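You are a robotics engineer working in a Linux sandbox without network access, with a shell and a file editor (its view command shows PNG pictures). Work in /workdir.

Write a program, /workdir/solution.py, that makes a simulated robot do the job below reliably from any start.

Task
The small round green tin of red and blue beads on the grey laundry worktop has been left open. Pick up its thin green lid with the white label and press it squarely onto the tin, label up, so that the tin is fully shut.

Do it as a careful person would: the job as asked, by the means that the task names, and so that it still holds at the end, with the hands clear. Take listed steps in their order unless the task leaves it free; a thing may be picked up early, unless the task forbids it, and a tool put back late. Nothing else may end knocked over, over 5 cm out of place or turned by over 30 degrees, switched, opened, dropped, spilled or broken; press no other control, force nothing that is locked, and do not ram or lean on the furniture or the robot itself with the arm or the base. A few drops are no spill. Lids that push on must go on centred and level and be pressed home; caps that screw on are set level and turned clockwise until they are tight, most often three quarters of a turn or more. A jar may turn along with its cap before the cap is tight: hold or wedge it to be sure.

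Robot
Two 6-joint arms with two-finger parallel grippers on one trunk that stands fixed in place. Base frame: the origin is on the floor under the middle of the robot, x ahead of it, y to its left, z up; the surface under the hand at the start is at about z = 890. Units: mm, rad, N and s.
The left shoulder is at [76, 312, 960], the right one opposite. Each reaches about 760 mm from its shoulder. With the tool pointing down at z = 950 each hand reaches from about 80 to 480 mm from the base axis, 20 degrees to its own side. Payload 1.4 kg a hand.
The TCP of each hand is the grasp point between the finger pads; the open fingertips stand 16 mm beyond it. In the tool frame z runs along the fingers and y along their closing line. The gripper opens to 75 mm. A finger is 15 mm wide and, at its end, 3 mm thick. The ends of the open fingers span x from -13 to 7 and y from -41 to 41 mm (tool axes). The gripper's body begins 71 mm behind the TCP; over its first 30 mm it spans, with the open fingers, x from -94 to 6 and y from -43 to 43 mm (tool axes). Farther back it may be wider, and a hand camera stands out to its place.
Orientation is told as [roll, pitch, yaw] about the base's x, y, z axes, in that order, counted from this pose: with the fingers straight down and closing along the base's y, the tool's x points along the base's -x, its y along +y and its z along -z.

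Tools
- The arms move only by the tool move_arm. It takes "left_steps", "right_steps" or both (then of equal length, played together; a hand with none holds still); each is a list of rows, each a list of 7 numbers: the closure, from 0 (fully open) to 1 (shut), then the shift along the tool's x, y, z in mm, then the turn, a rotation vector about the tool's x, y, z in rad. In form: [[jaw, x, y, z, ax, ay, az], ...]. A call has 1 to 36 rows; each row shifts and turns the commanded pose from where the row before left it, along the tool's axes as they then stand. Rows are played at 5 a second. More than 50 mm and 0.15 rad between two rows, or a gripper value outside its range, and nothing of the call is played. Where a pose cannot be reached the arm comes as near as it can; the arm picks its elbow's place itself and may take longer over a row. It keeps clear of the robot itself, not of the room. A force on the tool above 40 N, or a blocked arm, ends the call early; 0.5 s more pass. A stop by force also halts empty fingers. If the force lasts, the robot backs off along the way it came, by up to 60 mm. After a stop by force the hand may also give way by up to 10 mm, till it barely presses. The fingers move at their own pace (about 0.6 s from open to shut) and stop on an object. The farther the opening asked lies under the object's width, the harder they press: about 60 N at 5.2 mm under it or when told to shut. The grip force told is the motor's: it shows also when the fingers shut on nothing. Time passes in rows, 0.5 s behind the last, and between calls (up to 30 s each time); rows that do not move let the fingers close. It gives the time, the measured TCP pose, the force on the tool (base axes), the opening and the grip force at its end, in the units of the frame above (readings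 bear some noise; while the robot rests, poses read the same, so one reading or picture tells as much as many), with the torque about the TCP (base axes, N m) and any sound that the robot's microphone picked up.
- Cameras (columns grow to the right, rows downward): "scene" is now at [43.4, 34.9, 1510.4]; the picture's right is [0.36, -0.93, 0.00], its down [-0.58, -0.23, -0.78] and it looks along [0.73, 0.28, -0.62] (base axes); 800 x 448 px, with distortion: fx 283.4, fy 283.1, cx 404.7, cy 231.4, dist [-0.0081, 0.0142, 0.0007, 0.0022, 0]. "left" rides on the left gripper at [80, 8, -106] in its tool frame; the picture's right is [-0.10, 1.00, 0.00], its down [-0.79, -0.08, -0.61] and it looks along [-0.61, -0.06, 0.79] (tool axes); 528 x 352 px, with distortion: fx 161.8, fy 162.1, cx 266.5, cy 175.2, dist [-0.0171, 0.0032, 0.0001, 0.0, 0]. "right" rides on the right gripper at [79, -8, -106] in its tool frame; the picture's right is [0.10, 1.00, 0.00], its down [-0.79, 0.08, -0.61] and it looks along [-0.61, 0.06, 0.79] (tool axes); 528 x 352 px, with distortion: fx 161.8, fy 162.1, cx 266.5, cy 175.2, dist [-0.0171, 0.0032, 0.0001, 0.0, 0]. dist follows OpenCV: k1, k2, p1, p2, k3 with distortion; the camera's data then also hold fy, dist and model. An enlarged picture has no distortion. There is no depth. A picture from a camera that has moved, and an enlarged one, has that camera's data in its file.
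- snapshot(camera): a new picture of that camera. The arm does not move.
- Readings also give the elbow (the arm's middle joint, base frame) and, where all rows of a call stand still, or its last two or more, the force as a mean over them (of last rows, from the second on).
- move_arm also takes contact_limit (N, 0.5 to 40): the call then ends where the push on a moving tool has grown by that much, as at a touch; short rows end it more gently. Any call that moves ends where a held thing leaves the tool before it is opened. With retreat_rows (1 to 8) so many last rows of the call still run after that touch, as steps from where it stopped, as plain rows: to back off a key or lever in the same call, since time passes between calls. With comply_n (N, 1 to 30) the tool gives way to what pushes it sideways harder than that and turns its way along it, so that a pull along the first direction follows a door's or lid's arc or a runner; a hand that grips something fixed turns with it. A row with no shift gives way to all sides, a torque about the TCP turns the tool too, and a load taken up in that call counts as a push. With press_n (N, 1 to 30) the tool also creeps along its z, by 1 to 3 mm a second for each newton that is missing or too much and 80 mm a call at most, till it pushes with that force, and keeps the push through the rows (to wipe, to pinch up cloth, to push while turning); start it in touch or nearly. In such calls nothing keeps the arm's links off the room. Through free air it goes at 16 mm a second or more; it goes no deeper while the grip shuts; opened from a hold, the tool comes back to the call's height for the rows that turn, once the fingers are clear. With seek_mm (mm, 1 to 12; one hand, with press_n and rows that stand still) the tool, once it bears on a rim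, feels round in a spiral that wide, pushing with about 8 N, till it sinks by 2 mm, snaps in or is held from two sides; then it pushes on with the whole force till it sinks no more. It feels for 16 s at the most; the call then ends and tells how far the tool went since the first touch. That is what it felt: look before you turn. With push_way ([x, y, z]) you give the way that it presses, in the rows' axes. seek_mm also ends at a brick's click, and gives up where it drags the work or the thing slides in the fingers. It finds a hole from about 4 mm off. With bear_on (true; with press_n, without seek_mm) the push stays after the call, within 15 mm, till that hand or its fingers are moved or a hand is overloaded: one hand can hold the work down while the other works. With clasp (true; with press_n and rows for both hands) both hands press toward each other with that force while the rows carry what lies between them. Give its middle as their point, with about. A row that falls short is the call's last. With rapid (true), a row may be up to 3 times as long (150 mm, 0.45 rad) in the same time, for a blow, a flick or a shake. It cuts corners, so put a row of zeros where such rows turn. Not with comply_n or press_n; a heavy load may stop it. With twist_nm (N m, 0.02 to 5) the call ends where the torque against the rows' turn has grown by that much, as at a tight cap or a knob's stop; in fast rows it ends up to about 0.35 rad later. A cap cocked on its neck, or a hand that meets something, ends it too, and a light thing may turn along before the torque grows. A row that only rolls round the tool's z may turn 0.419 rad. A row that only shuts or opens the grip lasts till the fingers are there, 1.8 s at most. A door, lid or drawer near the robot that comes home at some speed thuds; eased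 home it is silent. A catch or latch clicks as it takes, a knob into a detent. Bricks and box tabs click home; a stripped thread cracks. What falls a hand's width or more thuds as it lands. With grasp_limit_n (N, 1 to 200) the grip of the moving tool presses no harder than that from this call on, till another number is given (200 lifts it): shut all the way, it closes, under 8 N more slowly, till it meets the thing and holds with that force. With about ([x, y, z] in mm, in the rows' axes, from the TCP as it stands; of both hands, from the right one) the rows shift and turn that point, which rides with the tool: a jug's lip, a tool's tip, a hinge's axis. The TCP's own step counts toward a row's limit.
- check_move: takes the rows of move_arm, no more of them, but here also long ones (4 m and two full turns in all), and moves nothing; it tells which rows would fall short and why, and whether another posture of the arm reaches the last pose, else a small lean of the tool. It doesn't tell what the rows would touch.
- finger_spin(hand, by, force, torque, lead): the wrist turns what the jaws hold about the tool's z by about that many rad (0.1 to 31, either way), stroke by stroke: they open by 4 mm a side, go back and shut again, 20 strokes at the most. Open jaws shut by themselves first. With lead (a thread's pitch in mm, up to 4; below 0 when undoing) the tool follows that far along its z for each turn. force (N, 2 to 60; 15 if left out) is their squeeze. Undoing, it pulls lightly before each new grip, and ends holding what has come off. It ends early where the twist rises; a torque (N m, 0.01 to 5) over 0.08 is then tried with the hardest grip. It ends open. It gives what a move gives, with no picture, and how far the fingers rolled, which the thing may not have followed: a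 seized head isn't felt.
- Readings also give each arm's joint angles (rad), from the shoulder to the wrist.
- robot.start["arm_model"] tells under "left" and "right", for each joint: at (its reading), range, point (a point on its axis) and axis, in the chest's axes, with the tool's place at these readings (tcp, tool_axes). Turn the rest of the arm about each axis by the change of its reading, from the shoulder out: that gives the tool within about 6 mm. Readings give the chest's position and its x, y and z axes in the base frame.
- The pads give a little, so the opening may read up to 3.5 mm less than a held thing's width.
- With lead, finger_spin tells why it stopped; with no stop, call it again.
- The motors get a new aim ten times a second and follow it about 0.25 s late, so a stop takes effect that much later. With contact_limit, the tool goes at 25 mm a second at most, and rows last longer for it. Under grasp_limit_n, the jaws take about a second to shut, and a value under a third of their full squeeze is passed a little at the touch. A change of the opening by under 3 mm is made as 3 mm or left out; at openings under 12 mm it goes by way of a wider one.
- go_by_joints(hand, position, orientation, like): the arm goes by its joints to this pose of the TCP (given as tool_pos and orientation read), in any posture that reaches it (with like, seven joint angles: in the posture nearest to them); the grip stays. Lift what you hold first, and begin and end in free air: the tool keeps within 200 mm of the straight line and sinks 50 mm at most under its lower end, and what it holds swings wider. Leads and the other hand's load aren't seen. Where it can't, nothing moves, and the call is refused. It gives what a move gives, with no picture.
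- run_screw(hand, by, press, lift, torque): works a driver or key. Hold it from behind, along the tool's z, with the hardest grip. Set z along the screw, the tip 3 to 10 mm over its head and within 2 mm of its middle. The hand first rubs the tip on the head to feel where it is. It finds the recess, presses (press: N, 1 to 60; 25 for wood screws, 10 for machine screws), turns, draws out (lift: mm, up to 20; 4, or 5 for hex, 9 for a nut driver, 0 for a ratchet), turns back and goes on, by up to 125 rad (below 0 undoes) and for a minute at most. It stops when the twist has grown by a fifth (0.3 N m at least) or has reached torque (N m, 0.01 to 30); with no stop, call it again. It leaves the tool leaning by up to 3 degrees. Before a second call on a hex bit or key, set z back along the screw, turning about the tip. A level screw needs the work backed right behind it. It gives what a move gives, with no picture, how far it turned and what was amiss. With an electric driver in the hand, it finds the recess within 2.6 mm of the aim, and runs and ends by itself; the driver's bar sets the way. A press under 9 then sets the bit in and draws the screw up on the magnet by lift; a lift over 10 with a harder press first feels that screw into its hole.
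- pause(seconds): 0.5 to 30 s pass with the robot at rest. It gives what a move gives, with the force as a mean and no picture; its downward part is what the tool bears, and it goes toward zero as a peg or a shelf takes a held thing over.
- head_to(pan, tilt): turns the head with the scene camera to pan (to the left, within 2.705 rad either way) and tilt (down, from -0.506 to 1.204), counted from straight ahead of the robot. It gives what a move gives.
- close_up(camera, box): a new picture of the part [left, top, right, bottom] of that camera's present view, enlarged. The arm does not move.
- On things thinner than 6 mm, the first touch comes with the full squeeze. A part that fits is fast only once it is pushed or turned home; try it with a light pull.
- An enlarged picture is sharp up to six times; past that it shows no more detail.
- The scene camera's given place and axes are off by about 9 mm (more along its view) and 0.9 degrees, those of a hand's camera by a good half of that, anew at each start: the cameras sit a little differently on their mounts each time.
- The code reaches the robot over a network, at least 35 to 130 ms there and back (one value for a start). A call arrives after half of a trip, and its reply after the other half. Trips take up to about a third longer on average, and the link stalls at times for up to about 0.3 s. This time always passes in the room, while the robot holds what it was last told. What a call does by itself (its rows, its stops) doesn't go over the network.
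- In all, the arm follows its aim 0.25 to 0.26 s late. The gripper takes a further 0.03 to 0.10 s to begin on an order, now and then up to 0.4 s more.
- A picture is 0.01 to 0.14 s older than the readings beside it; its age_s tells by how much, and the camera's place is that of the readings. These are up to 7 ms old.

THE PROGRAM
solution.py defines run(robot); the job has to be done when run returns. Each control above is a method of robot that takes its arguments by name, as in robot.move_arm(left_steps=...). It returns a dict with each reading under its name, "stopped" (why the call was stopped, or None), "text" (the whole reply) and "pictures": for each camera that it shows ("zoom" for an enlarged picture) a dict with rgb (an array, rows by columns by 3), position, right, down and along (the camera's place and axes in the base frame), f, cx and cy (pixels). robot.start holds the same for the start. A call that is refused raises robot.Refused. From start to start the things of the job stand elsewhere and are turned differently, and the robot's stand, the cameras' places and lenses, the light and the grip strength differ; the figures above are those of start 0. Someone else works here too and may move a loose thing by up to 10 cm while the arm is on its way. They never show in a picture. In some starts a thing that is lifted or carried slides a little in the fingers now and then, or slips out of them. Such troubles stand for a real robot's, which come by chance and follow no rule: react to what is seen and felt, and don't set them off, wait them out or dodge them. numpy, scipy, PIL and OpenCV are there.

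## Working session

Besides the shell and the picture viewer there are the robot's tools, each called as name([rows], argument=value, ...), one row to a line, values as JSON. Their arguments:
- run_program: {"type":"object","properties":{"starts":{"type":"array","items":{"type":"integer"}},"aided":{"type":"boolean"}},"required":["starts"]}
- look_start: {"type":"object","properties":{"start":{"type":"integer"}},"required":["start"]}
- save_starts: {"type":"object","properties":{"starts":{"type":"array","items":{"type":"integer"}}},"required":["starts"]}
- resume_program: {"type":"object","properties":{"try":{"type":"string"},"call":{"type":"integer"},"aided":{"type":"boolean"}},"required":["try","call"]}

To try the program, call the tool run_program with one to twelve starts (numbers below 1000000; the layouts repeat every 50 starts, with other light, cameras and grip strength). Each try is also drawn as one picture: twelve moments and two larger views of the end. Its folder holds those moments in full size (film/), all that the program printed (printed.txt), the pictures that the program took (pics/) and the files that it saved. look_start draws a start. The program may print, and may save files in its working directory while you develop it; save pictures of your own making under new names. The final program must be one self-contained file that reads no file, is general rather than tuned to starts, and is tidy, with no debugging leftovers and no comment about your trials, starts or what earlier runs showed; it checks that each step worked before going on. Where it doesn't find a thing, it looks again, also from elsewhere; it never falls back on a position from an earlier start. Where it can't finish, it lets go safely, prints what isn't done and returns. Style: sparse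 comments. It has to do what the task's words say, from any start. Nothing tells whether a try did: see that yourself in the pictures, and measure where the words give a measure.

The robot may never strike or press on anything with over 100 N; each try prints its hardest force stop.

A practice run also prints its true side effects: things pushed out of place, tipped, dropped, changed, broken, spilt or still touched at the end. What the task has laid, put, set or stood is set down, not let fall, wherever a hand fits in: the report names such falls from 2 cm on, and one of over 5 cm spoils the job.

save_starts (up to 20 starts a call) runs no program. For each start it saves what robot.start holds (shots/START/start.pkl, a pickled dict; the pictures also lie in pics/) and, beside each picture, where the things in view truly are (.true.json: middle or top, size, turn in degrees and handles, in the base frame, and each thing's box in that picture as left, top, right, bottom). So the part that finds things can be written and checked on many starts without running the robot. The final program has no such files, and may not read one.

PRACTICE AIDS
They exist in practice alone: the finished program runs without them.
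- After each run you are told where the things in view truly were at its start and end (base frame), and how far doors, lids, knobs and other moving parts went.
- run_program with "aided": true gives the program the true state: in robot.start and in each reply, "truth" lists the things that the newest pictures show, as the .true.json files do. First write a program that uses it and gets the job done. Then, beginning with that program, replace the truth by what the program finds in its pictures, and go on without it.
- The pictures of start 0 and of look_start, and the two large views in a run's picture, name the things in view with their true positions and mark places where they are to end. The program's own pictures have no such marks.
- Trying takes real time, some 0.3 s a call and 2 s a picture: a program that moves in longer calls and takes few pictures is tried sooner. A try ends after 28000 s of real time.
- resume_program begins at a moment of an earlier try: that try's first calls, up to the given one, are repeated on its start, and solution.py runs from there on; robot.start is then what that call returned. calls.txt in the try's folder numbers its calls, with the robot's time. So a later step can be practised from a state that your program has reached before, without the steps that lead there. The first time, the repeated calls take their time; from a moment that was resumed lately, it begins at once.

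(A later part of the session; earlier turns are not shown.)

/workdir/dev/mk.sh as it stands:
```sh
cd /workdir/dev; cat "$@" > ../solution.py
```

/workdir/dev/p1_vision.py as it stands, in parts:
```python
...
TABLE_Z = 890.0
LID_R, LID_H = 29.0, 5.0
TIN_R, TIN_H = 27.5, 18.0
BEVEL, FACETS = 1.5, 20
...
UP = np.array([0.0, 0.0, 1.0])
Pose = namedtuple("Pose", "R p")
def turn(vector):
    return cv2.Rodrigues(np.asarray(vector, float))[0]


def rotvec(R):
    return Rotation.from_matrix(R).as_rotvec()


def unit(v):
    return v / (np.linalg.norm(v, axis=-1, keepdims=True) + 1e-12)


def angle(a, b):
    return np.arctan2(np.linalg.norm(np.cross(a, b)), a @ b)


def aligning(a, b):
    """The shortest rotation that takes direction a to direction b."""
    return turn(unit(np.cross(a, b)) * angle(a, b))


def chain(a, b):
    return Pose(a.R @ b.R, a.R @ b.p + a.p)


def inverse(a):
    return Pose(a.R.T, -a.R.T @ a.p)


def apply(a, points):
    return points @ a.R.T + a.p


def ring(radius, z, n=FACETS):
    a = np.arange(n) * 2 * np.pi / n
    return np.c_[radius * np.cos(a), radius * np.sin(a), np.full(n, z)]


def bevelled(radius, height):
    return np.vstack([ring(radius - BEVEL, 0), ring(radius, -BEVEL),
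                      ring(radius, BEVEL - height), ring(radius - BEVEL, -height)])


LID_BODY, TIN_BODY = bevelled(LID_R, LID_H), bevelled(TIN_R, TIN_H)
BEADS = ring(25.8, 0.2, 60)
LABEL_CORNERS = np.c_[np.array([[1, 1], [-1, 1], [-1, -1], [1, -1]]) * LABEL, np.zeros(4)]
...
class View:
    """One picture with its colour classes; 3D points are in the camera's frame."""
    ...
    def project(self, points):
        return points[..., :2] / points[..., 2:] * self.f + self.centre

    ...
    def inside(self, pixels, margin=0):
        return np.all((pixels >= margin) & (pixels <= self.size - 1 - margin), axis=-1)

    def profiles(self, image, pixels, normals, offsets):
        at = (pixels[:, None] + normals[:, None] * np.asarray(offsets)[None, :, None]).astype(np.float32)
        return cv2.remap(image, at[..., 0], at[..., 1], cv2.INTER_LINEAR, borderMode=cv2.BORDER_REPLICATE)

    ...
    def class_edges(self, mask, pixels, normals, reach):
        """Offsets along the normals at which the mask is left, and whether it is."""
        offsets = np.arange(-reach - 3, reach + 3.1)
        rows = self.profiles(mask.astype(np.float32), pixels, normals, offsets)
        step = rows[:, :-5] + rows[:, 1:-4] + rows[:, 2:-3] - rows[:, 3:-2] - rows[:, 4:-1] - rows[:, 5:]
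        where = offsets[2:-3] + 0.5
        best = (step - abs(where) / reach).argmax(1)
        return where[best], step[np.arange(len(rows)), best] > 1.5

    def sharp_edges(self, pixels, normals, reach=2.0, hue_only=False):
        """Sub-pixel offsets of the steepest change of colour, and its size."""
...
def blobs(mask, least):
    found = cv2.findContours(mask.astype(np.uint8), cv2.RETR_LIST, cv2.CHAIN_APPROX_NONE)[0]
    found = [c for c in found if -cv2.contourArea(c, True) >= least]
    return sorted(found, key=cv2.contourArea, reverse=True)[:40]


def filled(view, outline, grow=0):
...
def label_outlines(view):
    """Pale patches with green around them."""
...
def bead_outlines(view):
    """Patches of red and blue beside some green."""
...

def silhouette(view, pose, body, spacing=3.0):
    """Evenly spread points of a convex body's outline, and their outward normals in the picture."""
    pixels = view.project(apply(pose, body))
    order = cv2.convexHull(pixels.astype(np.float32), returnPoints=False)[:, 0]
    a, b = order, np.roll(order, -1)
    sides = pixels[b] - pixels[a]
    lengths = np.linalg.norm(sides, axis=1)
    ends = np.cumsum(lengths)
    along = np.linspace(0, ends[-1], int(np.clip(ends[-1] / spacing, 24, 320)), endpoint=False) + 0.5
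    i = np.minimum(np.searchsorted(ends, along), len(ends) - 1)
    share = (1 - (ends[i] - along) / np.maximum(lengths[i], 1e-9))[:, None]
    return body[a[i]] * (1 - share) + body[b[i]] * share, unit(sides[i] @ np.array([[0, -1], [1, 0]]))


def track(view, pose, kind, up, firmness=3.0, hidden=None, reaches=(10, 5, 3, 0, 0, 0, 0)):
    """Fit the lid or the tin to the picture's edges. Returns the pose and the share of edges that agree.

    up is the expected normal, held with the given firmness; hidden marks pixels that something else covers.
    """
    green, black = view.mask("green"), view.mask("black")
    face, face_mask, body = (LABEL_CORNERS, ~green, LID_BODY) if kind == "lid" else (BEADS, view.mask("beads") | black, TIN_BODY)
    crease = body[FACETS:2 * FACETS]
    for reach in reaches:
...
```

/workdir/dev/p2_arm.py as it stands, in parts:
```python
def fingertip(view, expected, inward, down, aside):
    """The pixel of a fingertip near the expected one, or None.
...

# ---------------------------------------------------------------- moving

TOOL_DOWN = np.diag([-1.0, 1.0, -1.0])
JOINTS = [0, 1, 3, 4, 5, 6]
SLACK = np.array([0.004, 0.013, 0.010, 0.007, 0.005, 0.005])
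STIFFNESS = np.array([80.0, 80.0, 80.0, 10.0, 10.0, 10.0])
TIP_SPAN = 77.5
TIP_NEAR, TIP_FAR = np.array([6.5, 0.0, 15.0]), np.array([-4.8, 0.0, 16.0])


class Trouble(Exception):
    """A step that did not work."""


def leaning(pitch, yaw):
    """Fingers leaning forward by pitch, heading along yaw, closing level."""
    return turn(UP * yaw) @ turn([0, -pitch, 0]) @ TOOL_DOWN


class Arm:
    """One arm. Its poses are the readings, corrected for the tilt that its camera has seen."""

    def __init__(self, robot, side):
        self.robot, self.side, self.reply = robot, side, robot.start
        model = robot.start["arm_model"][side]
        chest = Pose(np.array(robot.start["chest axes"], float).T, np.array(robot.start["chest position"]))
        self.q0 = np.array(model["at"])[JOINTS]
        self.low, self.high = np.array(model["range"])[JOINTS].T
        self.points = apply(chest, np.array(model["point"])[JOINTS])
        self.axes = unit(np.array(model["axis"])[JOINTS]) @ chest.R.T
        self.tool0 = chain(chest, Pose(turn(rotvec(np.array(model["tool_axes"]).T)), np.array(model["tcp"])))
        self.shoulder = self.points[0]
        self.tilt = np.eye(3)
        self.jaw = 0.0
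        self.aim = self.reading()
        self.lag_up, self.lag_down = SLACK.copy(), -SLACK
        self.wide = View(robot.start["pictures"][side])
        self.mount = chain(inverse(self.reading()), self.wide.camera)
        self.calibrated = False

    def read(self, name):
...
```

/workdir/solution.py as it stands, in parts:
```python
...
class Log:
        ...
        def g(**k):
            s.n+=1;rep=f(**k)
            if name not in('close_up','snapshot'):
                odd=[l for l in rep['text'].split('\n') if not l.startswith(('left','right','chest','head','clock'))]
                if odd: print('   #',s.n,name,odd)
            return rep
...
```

```bash
cd /workdir/dev; python - <<'EOF'
import pickle,json,numpy as np
np.set_printoptions(linewidth=200,suppress=True,precision=2)
for s in range(30):
    d=pickle.load(open(f'../shots/{s}/start.pkl','rb'))
    T={t['name']:np.array(t['centre']) for t in json.load(open(f'../shots/{s}/pics/000_scene.true.json'))['things']}
    lid,tin=T['notions tin lid'],T['small notions tin'];th=T.get('thimble')
    r=lambda p,y:int(np.linalg.norm(p[:2]-[60,y]))
    print(s,np.round(d['left_tool_pos']).astype(int),round(d['left_orientation'][1],1),np.round(d['right_tool_pos']).astype(int),round(d['right_orientation'][1],1),'lid',lid[:2].astype(int),'tin',tin[:2].astype(int),'L',r(lid,300),r(tin,300),'R',r(lid,-300),r(tin,-300),'d',int(np.linalg.norm((lid-tin)[:2])),th is not None and int(np.linalg.norm((th-tin)[:2])))
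print([k for k in d]);print(d['arm_model']['left']['range'])
EOF
```

```text
0 [ 237  463 1034] 0.0 [ 493 -299 1035] -0.5 lid [470  70] tin [566  90] L 470 547 R 552 638 d 98 294
1 [ 237  463 1035] 0.0 [ 496 -300 1035] -0.5 lid [470  70] tin [479 -98] L 470 577 R 552 465 d 168 108
2 [306 300 885] -0.0 [ 308 -300  885] -0.0 lid [520  70] tin [575 -15] L 514 603 R 590 588 d 101 185
3 [ 306  299 1031] -0.0 [ 498 -300 1036] -0.5 lid [470  70] tin [454 -51] L 470 527 R 552 466 d 122 161
4 [ 237  459 1034] 0.0 [ 496 -299 1036] -0.5 lid [470  70] tin [628   6] L 470 639 R 552 645 d 170 234
5 [ 237  464 1035] 0.0 [ 492 -302 1033] -0.5 lid [470  70] tin [616 -20] L 470 641 R 552 622 d 171 205
6 [307 300 884] -0.0 [ 305 -300  884] 0.0 lid [520  20] tin [649  17] L 538 653 R 560 668 d 129 279
7 [ 306  302 1028] -0.0 [ 498 -299 1035] -0.5 lid [470  20] tin [ 596 -185] L 496 722 R 520 548 d 240 102
8 [306 301 885] -0.0 [ 306 -303  884] -0.0 lid [520  70] tin [604  41] L 514 602 R 590 642 d 88 243
9 [ 306  302 1033] -0.0 [ 497 -300 1036] -0.5 lid [470  70] tin [515   1] L 470 544 R 552 545 d 82 201
10 [ 317  300 1033] -0.1 [ 497 -302 1036] -0.5 lid [470  20] tin [ 562 -101] L 496 642 R 520 540 d 152 155
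11 [ 308  298 1034] -0.0 [ 497 -300 1036] -0.5 lid [470  70] tin [626  26] L 470 628 R 552 653 d 162 250
12 [397 301 885] -0.0 [ 399 -303  884] -0.0 lid [620  20] tin [535 -66] L 626 599 R 644 529 d 120 226
13 [307 300 884] -0.0 [ 306 -300  884] -0.0 lid [570 -30] tin [641 -37] L 607 671 R 577 637 d 71 264
14 [ 307  302 1031] -0.0 [ 497 -301 1035] -0.5 lid [470  70] tin [ 411 -103] L 470 534 R 552 402 d 182 143
15 [306 300 885] -0.0 [ 306 -300  884] -0.0 lid [520  70] tin [ 478 -112] L 514 586 R 590 458 d 186 125
16 [306 300 884] -0.0 [ 306 -300  884] -0.0 lid [520  70] tin [601 -95] L 514 669 R 590 578 d 183 110
17 [306 300 885] -0.0 [ 303 -302  884] 0.0 lid [520  70] tin [479 -84] L 514 568 R 590 471 d 159 145
18 [ 303  300 1032] 0.0 [ 237 -461 1034] -0.0 lid [470 -30] tin [ 656 -198] L 526 776 R 490 604 d 250 172
19 [398 300 885] -0.0 [ 397 -300  884] 0.0 lid [620 120] tin [656 -87] L 588 710 R 700 632 d 210 63
20 [ 307  302 1032] -0.0 [ 497 -303 1036] -0.5 lid [470  20] tin [ 535 -110] L 496 627 R 520 511 d 145 141
21 [ 305  298 1031] 0.0 [ 497 -300 1035] -0.5 lid [470  70] tin [ 615 -122] L 470 697 R 552 582 d 240 125
22 [305 298 885] 0.0 [ 309 -299  886] -0.0 lid [520  70] tin [ 626 -121] L 514 705 R 590 593 d 218 98
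23 [ 237  463 1034] -0.0 [ 495 -300 1034] -0.5 lid [470  70] tin [639 -90] L 470 698 R 552 615 d 232 164
24 [306 300 884] -0.0 [ 306 -302  885] -0.0 lid [570  70] tin [513 -56] L 559 576 R 630 514 d 138 177
25 [ 237  463 1035] 0.0 [ 496 -299 1036] -0.5 lid [470  20] tin [369 -78] L 496 488 R 520 380 d 140 226
26 [ 303  300 1030] 0.0 [ 497 -302 1035] -0.5 lid [470  70] tin [629 -74] L 470 680 R 552 612 d 214 168
27 [ 306  300 1029] -0.0 [ 498 -304 1036] -0.5 lid [470  20] tin [ 462 -140] L 496 595 R 520 432 d 160 122
28 [ 306  300 1026] 0.0 [ 498 -299 1035] -0.5 lid [470  70] tin [ 526 -122] L 470 628 R 552 498 d 200 78
29 [ 235  461 1034] 0.0 [ 497 -302 1036] -0.5 lid [470  70] tin [ 607 -133] L 470 697 R 552 571 d 244 112
['stopped', 'text', 'clock', 'left_tool_pos', 'left_orientation', 'left_wrist_force', 'left_moment', 'left_grip_width', 'left_grasp_force', 'left_joint angles', 'left_elbow', 'right_tool_pos', 'right_orientation', 'right_wrist_force', 'right_moment', 'right_grip_width', 'right_grasp_force', 'right_joint angles', 'right_elbow', 'chest position', 'chest axes', 'head pan, tilt', 'pictures', 'arm_model']
[[-2.58309, 3.01942], [-1.53589, 2.05949], [0.0, 0.0], [0.03491, 3.05433], [-1.53589, 1.53589], [0.03491, 3.10669], [-2.05949, 2.05949]]
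```

```bash
cd /workdir/dev; mkdir -p old; cp p1_vision.py p2_arm.py old/; python - <<'EOF'
s=open('p1_vision.py').read()
i=s.index("def track(")
s=s[:i]+'''def track(view, pose, kind, up, hidden, reaches):
    """Fit the lid or the tin to the picture's edges. Returns the share of edges that agree, and the pose.

    up is the expected normal and hidden marks covered pixels. Each of the reaches is one pass that
    seeks the edges so many pixels away; 0 is a sub-pixel pass.
    """
    green, black = view.mask("green"), view.mask("black")
    body = BODIES[kind]
    face = (LABEL_CORNERS, ~green) if kind == "lid" else (BEADS, view.mask("beads") | black)
    crease = body[FACETS:2 * FACETS]
    for reach in reaches:
        if not 60 < pose.p[2] < LID_R * view.f[0] / 30:
            return 0.0, pose
        eye = inverse(pose).p
        samples = []
        for part, mask in [face, (body, green)] + ([] if reach else [(crease, green)]):
            P, n = silhouette(view, pose, part)
            px = view.project(apply(pose, P))
            clear = view.inside(px, 4) & (view.profiles(hidden, px, n, [-3, 0, 3]).max(1) < 0.5)
            if part is BODIES["tin"]:
                clear &= P[:, 2] < -0.5 * BEVEL
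            if part is crease:
                clear &= (P * (eye - P))[:, :2].sum(1) > 0
            foot = P[:, 2] < body[-1, 2] + 1.01 * BEVEL
            wall = (P[:, 2] < -1.01 * BEVEL) & ~foot
            if reach:
                offset, found = view.class_edges(mask, px, n, reach)
            else:
                offset, contrast = view.sharp_edges(px, n, hue_only=foot)
                found = (contrast > 8) & (view.profiles(mask, px, n, [-5, -3, -2]).max(1) > 0.5)
            found &= view.profiles(black, px, n, [3, 6]).min(1) < 0.5
            weight = np.select([wall, foot], [0.15, 0.4], 1.0) * clear
            samples.append((P, n, px + n * offset[:, None], weight * found, weight))
        P, n, edge, weight, expected = map(np.concatenate, zip(*samples))
        if np.count_nonzero(weight) < 20:
            return 0.0, pose
        prior = np.array([0.02, 0.02, 0.02, 60, 60, 1e4 if reach and kind == "tin" else 1])
        for _ in range(4):
            X = apply(pose, P)
            miss = ((edge - view.project(X)) * n).sum(1)
            pull = n * view.f / X[:, 2:]
            pull = np.c_[pull, -(pull * X[:, :2]).sum(1) / X[:, 2]]
            J = np.c_[pull, np.cross(P, pull @ pose.R)]
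            root = np.sqrt(weight) / (1 + (miss / max(0.5 * reach, 0.6)) ** 2)
            lean = np.r_[0, 0, 0, np.cross(UP, pose.R.T @ up)]
            step = np.linalg.lstsq(np.vstack([J * root[:, None], np.diag(prior)]),
                                   np.r_[miss * root, prior * lean], rcond=None)[0]
            pose = Pose(pose.R @ turn(step[3:]), pose.p + step[:3])
    return (weight * (abs(miss) < 1.2)).sum() / expected.sum(), pose


def lid_guesses(view, up, hidden):
    """Poses that put the label's corners on those of a pale patch."""
    guesses = []
    for outline in label_outlines(view)[:2]:
        hull = cv2.convexHull(outline.astype(np.float32))
        quads = (cv2.approxPolyDP(hull, slack * cv2.arcLength(hull, True), True)[:, 0]
                 for slack in np.arange(0.01, 0.12, 0.005))
        for quad in [q for q in quads if len(q) == 4][:1]:
            for order in ([3, 2, 1, 0], [0, 3, 2, 1]):
                _, turns, shifts, _ = cv2.solvePnPGeneric(LABEL_CORNERS, view.ray(quad[order])[:, :2].copy(),
                                                          np.eye(3), None, flags=cv2.SOLVEPNP_IPPE)
                guesses += [Pose(turn(r.ravel()), t.ravel()) for r, t in zip(turns, shifts) if np.isfinite(r).all()]
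    return sorted((g for g in guesses if angle(g.R[:, 2], up) < 1.0), key=lambda g: angle(g.R[:, 2], up))[:3]


def tin_guesses(view, up, hidden):
    """Poses that put the beads' edge, or the tin's foot, on the near side of a patch as wide as it."""
    whole = ndimage.binary_closing(view.mask("green") | view.mask("beads"), iterations=2) & ~hidden
    rims = [(outline, TIN_R - BEVEL, 0) for outline in bead_outlines(view)[:1]]
    rims += [(outline[:, 0], TIN_R - 0.5, TIN_H - BEVEL) for outline in blobs(whole, 600)[:2]]
    guesses = []
    for outline, radius, depth in rims:
        rays = unit(view.ray(outline))
        across = unit(np.cross(rays.mean(0), up))
        ahead = np.cross(up, across)
        sideways = rays @ across
        distance = 2 * radius / np.ptp(sideways)
        nearest = rays[np.arctan2(rays @ up, rays @ ahead).argmin()]
        nearest = unit(nearest + across * ((sideways.min() + sideways.max()) / 2 - nearest @ across))
        rim = nearest * (distance - radius * nearest @ ahead - 0.5 * depth * nearest @ up)
        guesses.append(Pose(aligning(UP, up), rim + radius * ahead + depth * up))
    return guesses


def find(view, kind, up, guess=None, cover=None):
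    """The pose of the lid or the tin in the camera's frame, or None. cover is the pose of a lid in front."""
    hidden = np.zeros(view.size[::-1], bool)
    if cover:
        hidden = filled(view, view.project(apply(cover, BODIES["lid"])), 3)
    fits = []
    for start in ([guess] if guess else []) + (lid_guesses if kind == "lid" else tin_guesses)(view, up, hidden):
        _, rough = track(view, start, kind, up, hidden, (16, 8, 5, 3))
        for spin in [0] if kind == "lid" else np.arange(3) * 2 * np.pi / (3 * FACETS):
            fits.append(track(view, Pose(rough.R @ turn(UP * spin), rough.p), kind, up, hidden, (0, 0, 0, 0)))
        if max(share for share, _ in fits) > 0.75:
            break
    share, pose = max(fits, key=lambda fit: fit[0], default=(0, None))
    find.share = share  # dbg
    return pose if share > 0.5 else None
'''
s=s.replace("LID_BODY, TIN_BODY = bevelled(LID_R, LID_H), bevelled(TIN_R, TIN_H)",'BODIES = {"lid": bevelled(LID_R, LID_H), "tin": bevelled(TIN_R, TIN_H)}')
s=s.replace("return cv2.remap(image, at[..., 0], at[..., 1], cv2.INTER_LINEAR, borderMode=cv2.BORDER_REPLICATE)","return cv2.remap(np.asarray(image, np.float32), at[..., 0], at[..., 1], cv2.INTER_LINEAR,\n                         borderMode=cv2.BORDER_REPLICATE)")
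s=s.replace("self.profiles(mask.astype(np.float32), pixels","self.profiles(mask, pixels")
s=s.replace('''def silhouette(''','''OUTLINES = {"lid": label_outlines, "tin": bead_outlines}


def silhouette(''')
open('p1_vision.py','w').write(s)

a=open('p2_arm.py').read()
i=a.index("# ---------------------------------------------------------------- moving")
a=a[:i]+'''# ---------------------------------------------------------------- moving

TOOL_DOWN = np.diag([-1.0, 1.0, -1.0])
JOINTS = [0, 1, 3, 4, 5, 6]
SHOULDER = np.eye(6)[1]
SLACK = np.array([0.004, 0.011, 0.007, 0.006, 0.006, 0.005])
STIFFNESS = np.array([80.0, 80.0, 80.0, 10.0, 10.0, 10.0])
TIP, TIP_SPAN = np.array([6.5, 0.0, 15.0]), 77.5


class Trouble(Exception):
    """A step that did not work."""


def leaning(pitch, yaw):
    """Fingers leaning forward by pitch, heading along yaw, closing level."""
    return turn(UP * yaw) @ turn([0, -pitch, 0]) @ TOOL_DOWN


def heading(yaw):
    return np.array([np.cos(yaw), np.sin(yaw), 0.0])


def tips_at(point, pitch, yaw):
    R = leaning(pitch, yaw)
    return Pose(R, point - R @ TIP)


class Link:
    """The robot's calls, with the newest readings and whether a snap has been heard."""

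    def __init__(self, robot):
        self.robot, self.readings, self.snapped = robot, dict(robot.start), False

    def call(self, name, **arguments):
        try:
            reply = getattr(self.robot, name)(**arguments)
        except self.robot.Refused as refusal:
            raise Trouble(f"{name} was refused: {refusal}")
        self.readings.update(reply)
        self.snapped |= any(line.startswith("heard") and "snap" in line for line in reply["text"].splitlines())
        for line in reply["text"].splitlines():  # dbg
            if line.startswith("heard") or reply.get("stopped") and not line.startswith(("left", "right", "chest", "head", "clock")): print("   #", self.readings["clock"], line[:200])  # dbg
        return reply

    def picture(self, camera, box=None):
        if box is None:
            return View(self.call("snapshot", camera=camera)["pictures"][camera])
        return View(self.call("close_up", camera=camera, box=box)["pictures"]["zoom"])


def box_around(pixels, room, size):
    """A box of the picture's shape that holds the pixels, enlarged by the factor room."""
    low, high = pixels.min(0), pixels.max(0)
    half = size / 2 * np.clip(room * ((high - low) / size).max(), 1 / 6, 1)
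    middle = np.clip((low + high) / 2, half, size - half)
    return [int(round(x)) for x in (*(middle - half), *(middle + half))]


class Arm:
    """One arm. Its poses are the readings, corrected for the tilt that its camera has seen."""

    def __init__(self, link, side):
        self.link, self.side = link, side
        start = link.robot.start
        model = start["arm_model"][side]
        chest = Pose(np.array(start["chest axes"], float).T, np.array(start["chest position"]))
        self.q0 = np.array(model["at"])[JOINTS]
        self.low, self.high = np.array(model["range"])[JOINTS].T
        self.low[2] = 0.3
        self.points = apply(chest, np.array(model["point"])[JOINTS])
        self.axes = unit(np.array(model["axis"])[JOINTS]) @ chest.R.T
        self.tool0 = chain(chest, Pose(turn(rotvec(np.array(model["tool_axes"]).T)), np.array(model["tcp"])))
        self.tilt = np.eye(3)
        self.jaw = 0.0
        self.aim = self.reading()
        self.lag_up, self.lag_down = SLACK.copy(), -SLACK
        self.wide = View(start["pictures"][side])
        self.mount = self.told_mount = chain(inverse(self.reading()), self.wide.camera)
        self.mounts, self.calibrated = [], False

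    def read(self, name):
        return np.array(self.link.readings[f"{self.side}_{name}"])

    def reading(self):
        return Pose(Rotation.from_euler("xyz", self.read("orientation")).as_matrix() @ TOOL_DOWN,
                    self.read("tool_pos"))

    def pose(self):
        reading = self.reading()
        return Pose(reading.R @ self.tilt, reading.p)

    def camera(self):
        return chain(self.pose(), self.mount)

    def bearing(self, point):
        return np.arctan2(*(point - self.points[0])[1::-1])

    def distance(self, point):
        return np.hypot(*(point - self.points[0])[:2])

    def forward(self, q):
        """The tool's pose at these joint angles, and its Jacobian."""
        link, axes, points = Pose(np.eye(3), np.zeros(3)), [], []
        for axis, point, change in zip(self.axes, self.points, q - self.q0):
            axes.append(link.R @ axis)
            points.append(apply(link, point))
            R = turn(axis * change)
            link = chain(link, Pose(R, point - R @ point))
        tool = chain(link, self.tool0)
        return tool, np.c_[np.cross(axes, tool.p - np.array(points)), axes].T

    def solve(self, pose):
        """Joint angles for a pose as read, and how far they miss it."""
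        q = self.read("joint angles")[JOINTS]
        weight = np.array([1, 1, 1, 200, 200, 200.0])
        for _ in range(30):
            tool, J = self.forward(q)
            miss = np.r_[pose.p - tool.p, rotvec(pose.R @ tool.R.T)] * weight
            if np.linalg.norm(miss) < 0.01:
                break
            J = J * weight[:, None]
            step = np.linalg.solve(J.T @ J + 10 * np.eye(6), J.T @ miss)
            q = np.clip(q + step / max(1, abs(step).max() / 0.3), self.low, self.high)
        return q, np.linalg.norm(miss)

    def joints(self):
        return self.solve(self.reading())[0]

    def joints_for(self, pose):
        q, miss = self.solve(Pose(pose.R @ self.tilt.T, pose.p))
        return q if miss < 3 else None

    def velocities(self, point):
        """How each joint moves a point of the tool."""
        J = self.forward(self.joints())[1]
        return J[:3] + np.cross(J[3:].T, self.pose().R @ point).T

    def play(self, aims, **options):
        """Send commanded poses, one a row."""
        for first in range(0, len(aims), 36):
            rows, aim = [], self.aim
            for pose in aims[first:first + 36]:
                step = chain(inverse(aim), pose)
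                rows.append([float(x) for x in (self.jaw, *step.p, *rotvec(step.R))])
                aim = pose
            stopped = self.link.call("move_arm", **{f"{self.side}_steps": rows}, **options)["stopped"]
            self.aim = self.reading() if stopped else aim
            if stopped:
                raise Trouble(f"the {self.side} arm was stopped: {stopped}")

    def glide(self, q, speed=20.0):
        """Take the command along a straight line to these joint angles, starting and ending gently."""
        start, aim = self.aim, self.forward(q)[0]
        shift, spin = aim.p - start.p, rotvec(aim.R @ start.R.T)
        rows = int(np.ceil(1.6 * max(np.linalg.norm(shift) / speed, np.linalg.norm(spin) / 0.1, 0.1)))
        shares = (1 - np.cos(np.pi * np.arange(1, rows + 1) / rows)) / 2
        self.play([Pose(turn(spin * s) @ start.R, start.p + shift * s) for s in shares])

    def rest(self):
        for _ in range(6):
            before = self.read("tool_pos")
            self.link.call("pause", seconds=0.5)
            if np.linalg.norm(self.read("tool_pos") - before) < 0.5:
                return

    def grip(self, jaw, **options):
        self.jaw = jaw
        self.play([self.aim], **options)

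    def neutral(self):
        """The command under which no joint pulls either way."""
        return self.joints() + (self.lag_up + self.lag_down) / 2

    def step(self, change, speed=20.0):
        """Move the joints through free air, each led by the lag that its friction has shown."""
        before, start = self.joints(), self.reading()
        lead = np.sign(change) * (self.lag_up - self.lag_down) / 2
        aim = self.neutral() + change + lead
        self.glide(aim, speed)
        if np.linalg.norm(self.reading().p - start.p) > 6:
            self.rest()
        after = self.joints()
        lag = aim - after
        stuck = (after - before) * np.sign(change) < 0.3 * abs(change)
        for lags, way in ((self.lag_up, 1), (self.lag_down, -1)):
            shown = np.where(stuck, lags + way * 0.2 * SLACK, 0.4 * lags + 0.6 * lag)
            lags[:] = np.where(change * way > 0, np.clip(shown, -4 * SLACK, 4 * SLACK), lags)
        self.lag_up = np.maximum(self.lag_up, self.lag_down + 0.5 * SLACK)

    def go(self, pose, within=5.0, rounds=2, speed=20.0):
        goal = self.joints_for(pose)
        if goal is None:
            raise Trouble(f"a pose is out of the {self.side} arm's reach")
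        for _ in range(rounds):
            here = self.pose()
            if np.linalg.norm(here.p - pose.p) < within and np.linalg.norm(rotvec(here.R @ pose.R.T)) < 0.02:
                return
            change = goal - self.joints()
            self.step(change * (abs(change) > 0.002), speed)

    def shift(self, by, **options):
        here = self.pose()
        self.go(Pose(here.R, here.p + by), **options)

    def landing_miss(self, point, target):
        """How far from the target a point of the tool would come down if only the shoulder moved."""
        gap, down = target - apply(self.pose(), point), self.velocities(point)[:, 1]
        return gap - down * gap[2] / down[2]

    def line_up(self, point, target, height):
        """One small move that puts the point on the shoulder's arc through the target, about so high."""
        J = self.velocities(point)
        change = np.linalg.solve(J[:, :3], target - apply(self.pose(), point))
        change[1] += height / J[2, 1]
        self.step(np.r_[change * (abs(change) > [0.0007, 0.006, 0.0018]), 0, 0, 0])

    def sinking(self, point, depth):
        """The command that lowers the point by the shoulder alone, which keeps the other joints stuck."""
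        lead = (self.lag_up - self.lag_down) / 2
        return self.neutral() + SHOULDER * (lead - depth / self.velocities(point)[2, 1])

    def yielding(self, point):
        """What to add to the command for each newton that the point shall press straight down."""
        return -self.velocities(point)[2] / 1000 / STIFFNESS

    def calibrate(self):
        """Measure from the open fingertips where the camera really sits, till two pictures agree."""
        mount = self.told_mount
        tips = apply(inverse(mount), TIP + np.outer([-0.5, 0.5], [0, TIP_SPAN, 0]))
        view = self.link.picture(self.side, box_around(self.wide.project(tips) + [0, 8], 1.7, self.wide.size))
        expected = view.project(tips)
        across = (expected[1] - expected[0]) / TIP_SPAN
        found = [fingertip(view, pixel, -side * across, across[::-1] * [-1, 1], TIP_SPAN / 2 - side * mount.p[1])
                 for pixel, side in zip(expected, (-1, 1))]
        if any(tip is None for tip in found):
            print("  mount: no tips")  # dbg
            return
        rays = unit(view.ray(found))
        normal = unit(np.cross(*rays))
        closing = unit(mount.R[1] - normal * (normal @ mount.R[1]))
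        depths = np.linalg.lstsq(np.c_[-rays[0], rays[1]], closing * TIP_SPAN, rcond=None)[0]
        R = mount.R @ aligning(closing, mount.R[1])
        p = TIP - R @ (depths @ rays) / 2
        print("  mount", np.round(p - mount.p, 1), np.degrees(angle(closing, mount.R[1])).round(2))  # dbg
        if angle(closing, mount.R[1]) < 0.04 and np.linalg.norm(p - mount.p) < 25:
            self.mount = Pose(R, p)
            self.calibrated = any(np.linalg.norm(p - earlier) < 1.2 for earlier in self.mounts)
            self.mounts.append(p)

    def view_of(self, room=1.35, **things):
        """A close-up of the lid, the tin or both, as they are expected to lie."""
        points = np.vstack([apply(chain(inverse(self.camera()), pose), BODIES[kind]) for kind, pose in things.items()])
        points[:, 2] = np.maximum(points[:, 2], 20)
        return self.link.picture(self.side, box_around(self.wide.project(points), room, self.wide.size))

    def measure(self, view, kind, near=None, cover=None):
        camera = self.camera()
        near, cover = (pose and chain(inverse(camera), pose) for pose in (near, cover))
        seen = find(view, kind, near.R[:, 2] if near else camera.R.T @ UP, near, cover)
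        return seen and chain(camera, seen)

    def look(self, kind, near, cover=None):
        return self.measure(self.view_of(1.6, **{kind: near}), kind, near, cover)

    def search(self, kind, cover=None):
        """Find the lid or the tin anywhere in the hand camera's view."""
        for outline in OUTLINES[kind](self.link.picture(self.side))[:3]:
            box = box_around(outline, 3.0 if kind == "lid" else 2.4, self.wide.size)
            seen = self.measure(self.link.picture(self.side, box), kind, None, cover)
            if seen:
                return seen
        return None

    def level_by(self, thing, *others):
        """Correct the tool's tilt so that the thing lies level; returns the corrected poses."""
        before = self.pose()
        tilt = self.reading().R.T @ aligning(thing.R[:, 2], UP) @ before.R
        if np.linalg.norm(rotvec(tilt)) < 0.16:
            self.tilt = tilt
        change = chain(self.pose(), inverse(before))
        return [pose and chain(change, pose) for pose in (thing, *others)]
'''
open('p2_arm.py','w').write(a)
EOF
cat > p3_job.py <<'EOF'


# ---------------------------------------------------------------- the job

PITCHES = np.radians(np.arange(28, 48.1, 2))
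GRIP_N = 35
GRIP_AHEAD = 2.5
CARRY, HOVER = 38.0, 10.0
PRESSES = (5, 11, 17, 22, 27, 32, 36)
HEAD_POSES = ((0.0, 0.85), (0.5, 0.8), (-0.5, 0.8), (0.0, 0.55))
VIEWPOINTS = ((90, 0, 85), (70, 25, 70), (120, -40, 70), (100, 60, 110), (150, 0, 130))


def level(point):
    return Pose(np.eye(3), np.array(point, float))


def beneath(lid):
    """Where the tin is if the lid sits on it."""
    return Pose(lid.R, lid.p - (LID_H + 1.2) * lid.R[:, 2])


def seated(lid, tin, eye):
    """Whether the lid sits squarely on the tin. Depth is the least certain, so it counts least."""
    miss, ray = tin.p - beneath(lid).p, unit(tin.p - eye)
    print("   seated? along", round(miss @ ray, 1), "side", round(miss @ unit(np.cross(UP, ray)), 1), "w", round(miss @ np.cross(ray, unit(np.cross(UP, ray))), 1), "tilt", np.degrees(angle(lid.R[:, 2], tin.R[:, 2])).round(1), round(find.share, 2))  # dbg
    return (abs(miss @ ray) < 8 and np.linalg.norm(np.cross(miss, ray)) < 1.8
            and angle(lid.R[:, 2], tin.R[:, 2]) < 0.07)


def least_pitch(arm, point, yaw):
    """The steepest hand that reaches the point with its elbow still bent, or None."""
    for pitch in PITCHES:
        q = arm.joints_for(tips_at(point, pitch, yaw))
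        if q is not None and q[2] > (0.65 if pitch < PITCHES[-1] else 0.4):
            return pitch
    return None


def crowding(lid, tin, pitch, yaw):
    """By how much the tin stands in the way of the fingers, or of the camera and its view."""
    ahead, aside, _ = turn(-UP * yaw) @ (tin.p - lid.p)
    if np.hypot(ahead, aside) < LID_R:
        return 0.0
    fingers = np.hypot(ahead - np.clip(ahead, -25, 12), abs(aside) - 38) - TIN_R
    behind = np.hypot(ahead - np.clip(ahead, -150 if pitch > 0.63 else -80, -60), aside) - TIN_R
    return 3 * max(0, 16 - fingers) + (2 if pitch > 0.63 else 0.4) * max(0, 36 - behind)


def plan(arm, lid, tin):
    """Cost, pitch and yaw of the arm's best grasp of the lid. The same pitch has to reach the tin."""
    at_tin = least_pitch(arm, tin.p + 8 * UP, arm.bearing(tin.p))
    options = [(np.inf, None, None)]
    for swing in np.radians(np.arange(-40, 41, 10)):
        yaw = arm.bearing(lid.p) + swing
        at_lid = least_pitch(arm, lid.p, yaw)
        if at_lid is not None:
            pitch = max(at_lid, at_tin or PITCHES[3])
            cost = 100 * pitch + 20 * abs(swing) + crowding(lid, tin, pitch, yaw) + 200 * (at_tin is None)
            options.append((cost + 0.02 * arm.distance(tin.p), pitch, yaw))
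    return min(options, key=lambda option: option[0])


class Job:
    def __init__(self, robot):
        self.link = Link(robot)
        self.arms = [Arm(self.link, side) for side in ("left", "right")]
        self.arm = None
        self.scene = None
        self.tin = None
        self.origin = None
        self.held = None

    def spot_from_head(self, kinds):
        """Rough places of the things, from the scene camera."""
        found = {}
        for pan, tilt in HEAD_POSES:
            self.link.call("head_to", pan=pan, tilt=tilt)
            view = self.link.picture("scene")
            if not self.held:
                self.scene = view if (pan, tilt) == HEAD_POSES[0] else self.scene
            for kind in set(kinds) - set(found):
                top = TABLE_Z - BODIES[kind][-1, 2]
                for outline in OUTLINES[kind](view)[:4]:
                    ray = view.camera.R @ view.ray((outline.min(0) + outline.max(0)) / 2)
                    point = view.camera.p + ray * (top - view.camera.p[2]) / min(ray[2], -1e-3)
                    if min(arm.distance(point) for arm in self.arms) > 800:
                        continue
                    zoom = self.link.picture("scene", box_around(outline, 3.0, view.size))
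                    if find(zoom, kind, zoom.camera.R.T @ UP) or len(OUTLINES[kind](zoom)) == 1:
                        found[kind] = level(point)
                        print("  scene", kind, point.round(), round(find.share, 2))  # dbg
                        break
            if len(found) == len(kinds):
                break
        return [found.get(kind) for kind in kinds]

    def survey(self):
        """Rough places of the lid and the tin; a tin that doesn't show may be under the lid."""
        lid, tin = self.spot_from_head(("lid", "tin"))
        for arm in self.arms:
            if not (lid and tin):
                self.park(arm)
                lid, tin = lid or arm.search("lid"), tin or arm.search("tin")
        if not (lid and tin):
            again = self.spot_from_head(("lid", "tin"))
            lid, tin = lid or again[0], tin or again[1]
        if not lid:
            raise Trouble("the lid, label up, is nowhere to be seen")
        return lid, tin or beneath(lid)

    def rise(self, arm):
        if arm.pose().p[2] < TABLE_Z + 80:
            back = -10 * heading(arm.bearing(arm.pose().p))
            arm.shift(back + UP * (TABLE_Z + 105 - arm.pose().p[2]), within=20, speed=25)

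    def park(self, arm):
        self.rise(arm)
        yaw = 0.1 if arm.side == "left" else -0.1
        point = arm.points[0] + 300 * heading(yaw)
        arm.go(tips_at(np.r_[point[:2], TABLE_Z + 150], 0.3, yaw), within=30, speed=35)

    def inspect(self, lid, tin):
        """Measure both things with the hand's camera, and the camera by the fingertips."""
        arm = self.arm
        self.rise(arm)
        yaw, seen = arm.bearing(lid.p), None
        for k, (back, aside, height) in enumerate(VIEWPOINTS):
            back += max(0, arm.distance(lid.p) - 530)
            point = lid.p + turn(UP * yaw) @ [-back, aside, height]
            arm.go(tips_at(point, 0.25, yaw), within=15, rounds=1, speed=35)
            if not arm.calibrated:
                arm.calibrate()
            if arm.calibrated or k >= 3:
                seen = arm.search("lid")
                if seen:
                    seen, = arm.level_by(seen)
                    self.tin = arm.search("tin") or arm.look("tin", beneath(seen), seen)
                    if self.tin:
                        return seen
        if not seen:
            raise Trouble("the hand's camera doesn't find the lid")
        self.tin = self.spot_from_head(("tin",))[0]
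        if not self.tin:
            raise Trouble("the tin is nowhere to be seen")
        return seen

    def reach_for(self, lid):
        """Bring the open fingertips just above the lid's sides."""
        arm = self.arm
        planned = None
        for k in range(16):
            if planned is None:
                _, pitch, yaw = plan(arm, lid, self.tin)
                if pitch is None:
                    raise Trouble(f"the lid is out of the {arm.side} arm's reach")
                print("  plan", arm.side, np.degrees([pitch, yaw - arm.bearing(lid.p)]).round(), "lid", lid.p.round(), "tin", self.tin.p.round())  # dbg
                planned, near = lid.p, False
                arm.go(tips_at(lid.p - 10 * heading(yaw) + 42 * UP, pitch, yaw), speed=25)
            lid = arm.look("lid", lid) or arm.search("lid")
            if not lid:
                raise Trouble("the lid went out of sight")
            lid, = arm.level_by(lid)
            if np.linalg.norm((lid.p - planned)[:2]) > 25:
                if near:
                    arm.shift(35 * UP)
                self.tin, planned = arm.search("tin") or self.tin, None
                continue
            goal = tips_at(lid.p + GRIP_AHEAD * heading(yaw) - (LID_H + 1) * UP, pitch, yaw)
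            target, here = apply(goal, TIP), arm.pose()
            miss, height = np.linalg.norm(arm.landing_miss(TIP, target)), (apply(here, TIP) - target)[2]
            askew = np.linalg.norm(rotvec(here.R @ goal.R.T))
            print("   reach", (turn(-UP * yaw) @ arm.landing_miss(TIP, target))[:2].round(1), "h", round(height, 1), "askew", np.degrees(askew).round(1), round(find.share, 2), "tilt", np.degrees(np.linalg.norm(rotvec(arm.tilt))).round(1))  # dbg
            if miss < 1.5 + 0.1 * k and height < 24 and askew < 0.035:
                return lid, target
            if miss > 5 or height > 24 or askew > 0.03:
                arm.go(Pose(goal.R, goal.p + UP * (17 if miss < 25 else 35)), within=3, rounds=1)
            else:
                arm.line_up(TIP, target, 15)
            near = True
        raise Trouble("the fingers could not be lined up with the lid")

    def pick(self, lid):
        arm = self.arm
        lid, target = self.reach_for(lid)
        arm.grip(0.11)
        command = arm.sinking(TIP, (apply(arm.pose(), TIP) - target)[2] + 2)
        for _ in range(4):
            arm.glide(command, 8)
            expected, lid = lid, arm.look("lid", lid)
            if not lid or np.linalg.norm((lid.p - expected.p)[:2]) > 8:
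                raise Trouble("the lid is not between the fingers")
            depth = (lid.p - apply(arm.pose(), TIP)) @ lid.R[:, 2]
            print("   down", self.where(lid), "F", arm.read("wrist_force"))  # dbg
            if depth > LID_H + 0.5:
                break
            command = command + 0.006 * SHOULDER
        self.origin = lid.p
        self.held = chain(inverse(arm.pose()), lid)
        arm.grip(1.0, grasp_limit_n=GRIP_N)
        self.check_hold()
        arm.shift(UP * (CARRY - max(0, lid.p[2] - self.tin.p[2] + TIN_H - LID_H)), within=6)
        return self.check_hold()

    def where(self, lid):  # dbg
        tool = self.arm.pose(); M = turn(-UP * np.arctan2(-tool.R[0, 1], tool.R[1, 1]))  # dbg
        return f"tip-lid {(M @ (apply(tool, TIP) - lid.p)).round(1)} n {np.degrees(M @ lid.R[:, 2])[:2].round(1)} z {lid.p[2]:.1f} sh {find.share:.2f} w {self.arm.read('grip_width')} {self.arm.read('grasp_force')}"  # dbg

    def holding(self):
        return self.arm.jaw == 1 and abs(self.arm.read("grip_width") - 2 * LID_R) < 12

    def check_hold(self, view=None):
        """Measure how the lid sits in the fingers."""
        arm = self.arm
        if not self.holding():
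            raise Trouble("the lid is not in the fingers")
        near = chain(arm.pose(), self.held)
        lid = (view and arm.measure(view, "lid", near)) or arm.look("lid", near)
        if not lid:
            raise Trouble("the held lid can't be seen")
        held = chain(inverse(arm.pose()), lid)
        if view is None or np.linalg.norm(held.p - self.held.p) > 0.5: print("   hold", self.where(lid))  # dbg
        self.held = held
        tip = apply(inverse(self.held), TIP)
        if np.linalg.norm(tip[:2]) > 11 or tip[2] > -3:
            raise Trouble("the lid sits badly in the fingers")
        return lid

    def lid_at(self, point):
        """The tool's pose that holds the lid level with its top at the point."""
        normal = self.held.R[:, 2]
        R = leaning(np.arctan2(-normal[0], -normal[2]), self.arm.bearing(point))
        R = aligning(R @ normal, UP) @ R
        return Pose(R, point - R @ self.held.p)

    def carry_to(self, point, **options):
        """Go level at carrying height, above the tin and whatever else stands about."""
        arm = self.arm
        height = self.tin.p[2] - TIN_H + CARRY + LID_H
        here = apply(arm.pose(), self.held.p)
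        if here[2] < height - 8:
            arm.shift(UP * (height - here[2]), within=6)
        arm.go(self.lid_at(np.r_[point[:2], height]), **options)

    def see_both(self):
        """Measure the held lid and the tin below it; a tin that has been moved is sought anew."""
        arm = self.arm
        for back in (0, 70, 70):
            if back:
                here = apply(arm.pose(), self.held.p)
                self.carry_to(here - back * heading(arm.bearing(here)))
            view = arm.view_of(lid=chain(arm.pose(), self.held), tin=self.tin)
            lid = self.check_hold(view)
            tin = arm.measure(view, "tin", self.tin, lid) or arm.search("tin", lid)
            if tin:
                self.tin, lid = arm.level_by(tin, lid)
                return lid
            print("   tin not seen", round(find.share, 2))  # dbg
        raise Trouble("the tin went out of sight")

    def align(self, ahead):
        """Bring the lid just above the tin, so that it will come down centred."""
        arm = self.arm
        for k in range(24):
            lid = self.see_both()
            target = self.tin.p + (LID_H + 2) * UP + ahead * heading(arm.bearing(self.tin.p))
            miss, height = np.linalg.norm(arm.landing_miss(self.held.p, target)), (lid.p - target)[2]
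            tilt = angle(lid.R[:, 2], UP)
            print("   align", (turn(-UP * arm.bearing(target)) @ arm.landing_miss(self.held.p, target))[:2].round(1), "h", round(height, 1), "n", np.degrees(turn(-UP * arm.bearing(target)) @ lid.R[:, 2])[:2].round(1), round(find.share, 2), "tilt", np.degrees(np.linalg.norm(rotvec(arm.tilt))).round(1))  # dbg
            if miss < 0.7 + 0.03 * k and 2 < height < HOVER + 6 and tilt < 0.035:
                return height
            if miss > 25:
                self.carry_to(target)
            elif miss > 4 or height > HOVER + 10 or tilt > 0.03:
                arm.go(self.lid_at(target + UP * (HOVER + 3)), within=2, rounds=1)
            else:
                arm.line_up(self.held.p, target, HOVER)
        raise Trouble("the lid could not be lined up with the tin")

    def sits_on_tin(self, lid):
        tin = self.arm.look("tin", beneath(lid), lid)
        if not tin: print("   seated? no tin", round(find.share, 2))  # dbg
        return bool(tin) and seated(lid, tin, self.arm.camera().p)

    def press(self, height):
        """Lower the lid onto the rim and press harder by steps until it snaps home."""
        arm = self.arm
        arm.glide(arm.sinking(self.held.p, height + 3), 8)
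        arm.rest()
        self.sits_on_tin(self.check_hold())  # dbg
        neutral, per_newton = arm.neutral(), arm.yielding(self.held.p)
        self.link.snapped = False
        for newtons in PRESSES:
            arm.glide(neutral + newtons * per_newton, 8)
            arm.rest()
            if self.link.snapped:
                break
        print("   pressed", newtons, arm.read("wrist_force"), "snapped", self.link.snapped)  # dbg
        arm.glide(neutral, 15)
        return self.link.snapped

    def let_go(self):
        self.arm.grip(0.0)
        self.held = None
        self.arm.shift(22 * UP, within=8)

    def put_on(self):
        arm = self.arm
        self.carry_to(self.tin.p)
        for ahead in (0, 0, -1.2, 1.2):
            if self.press(self.align(ahead)):
                lid = chain(arm.pose(), self.held)
                self.let_go()
                lid = arm.look("lid", lid)
                return bool(lid) and self.sits_on_tin(lid)
            arm.shift(16 * UP, within=4)
        raise Trouble("the lid did not snap home")

    def free_spot(self):
        """A bare place near where the lid lay, as close as may be to the hand that is nearest the tin."""
        taker = min(self.arms, key=lambda arm: arm.distance(self.tin.p))
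        light = cv2.GaussianBlur(np.log(self.scene.light + 0.1), (0, 0), 1.0)
        edges = np.hypot(*np.gradient(light))
        edges[filled(self.scene, self.scene.project(apply(inverse(self.scene.camera), self.origin + ring(65, 0))))] = 0

        def cost(point):
            patch = filled(self.scene, self.scene.project(apply(inverse(self.scene.camera), point + ring(60, 0))))
            if not patch.any() or self.arm.joints_for(self.lid_at(point + 45 * UP)) is None:
                return np.inf
            return (max(taker.distance(point), 560) + 0.2 * np.linalg.norm(point - self.origin)
                    + 4 * max(0, 120 - np.linalg.norm((point - self.tin.p)[:2])) + 3000 * max(0, edges[patch].max() - 0.04))

        offsets = [np.array([x, y, 0.0]) for x in range(-90, 1, 30) for y in range(-120, 121, 30)]
        return min((self.origin + offset for offset in offsets), key=cost)

    def set_down(self):
        arm = self.arm
        table = self.tin.p[2] - TIN_H
        if apply(arm.pose(), self.held.p)[2] > table + LID_H + 8:
            spot = self.free_spot()
            print("  set down at", spot.round())  # dbg
            self.carry_to(spot)
            arm.go(self.lid_at(np.r_[spot[:2], table + LID_H + 12]), within=4)
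            arm.glide(arm.sinking(self.held.p, apply(arm.pose(), self.held.p)[2] - table - LID_H + 7), 8)
        self.let_go()

    def clear(self):
        """Put down what the hand holds and take it out of the way."""
        for _ in range(3):
            try:
                if self.arm and self.holding():
                    self.set_down()
                if self.arm:
                    self.rise(self.arm)
                    self.arm.grip(0.0)
                    self.park(self.arm)
                self.arm = self.held = None
                return
            except Trouble as trouble:
                print(f"While clearing away: {trouble}.")

    def attempt(self):
        """One go at the whole job; true if the tin is then shut."""
        lid, tin = self.survey()
        self.arm = arm = min(self.arms, key=lambda arm: plan(arm, lid, tin)[0])
        lid = self.inspect(lid, tin)
        if self.link.snapped and self.sits_on_tin(lid):
            return True
        self.pick(lid)
        if arm.joints_for(self.lid_at(self.tin.p + (LID_H + HOVER) * UP)) is None:
            raise Trouble(f"this grasp of the {arm.side} hand doesn't reach the tin")
        return self.put_on()


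def run(robot):
    job = Job(robot)
    for _ in range(8):
        try:
            shut = job.attempt()
        except Trouble as trouble:
            shut = False
            print(f"Starting over: {trouble}.")
        job.clear()
        if shut:
            print("The lid has snapped home and the tin is shut.")
            print("_" * 2000)  # dbg
            return
    print("Not done: the lid could not be pressed home on the tin.")
    print("_" * 2000)  # dbg
EOF
sh mk.sh p1_vision.py p2_arm.py p3_job.py; cat > log.sh <<'EOF'
for d in /workdir/runs/$1_*; do echo "== $(basename $d)"; grep -v '^___' $d/printed.txt | cut -c1-170; done
EOF
python -m pyflakes ../solution.py 2>&1 | head
```

```text
python3.13: No module named pyflakes
```

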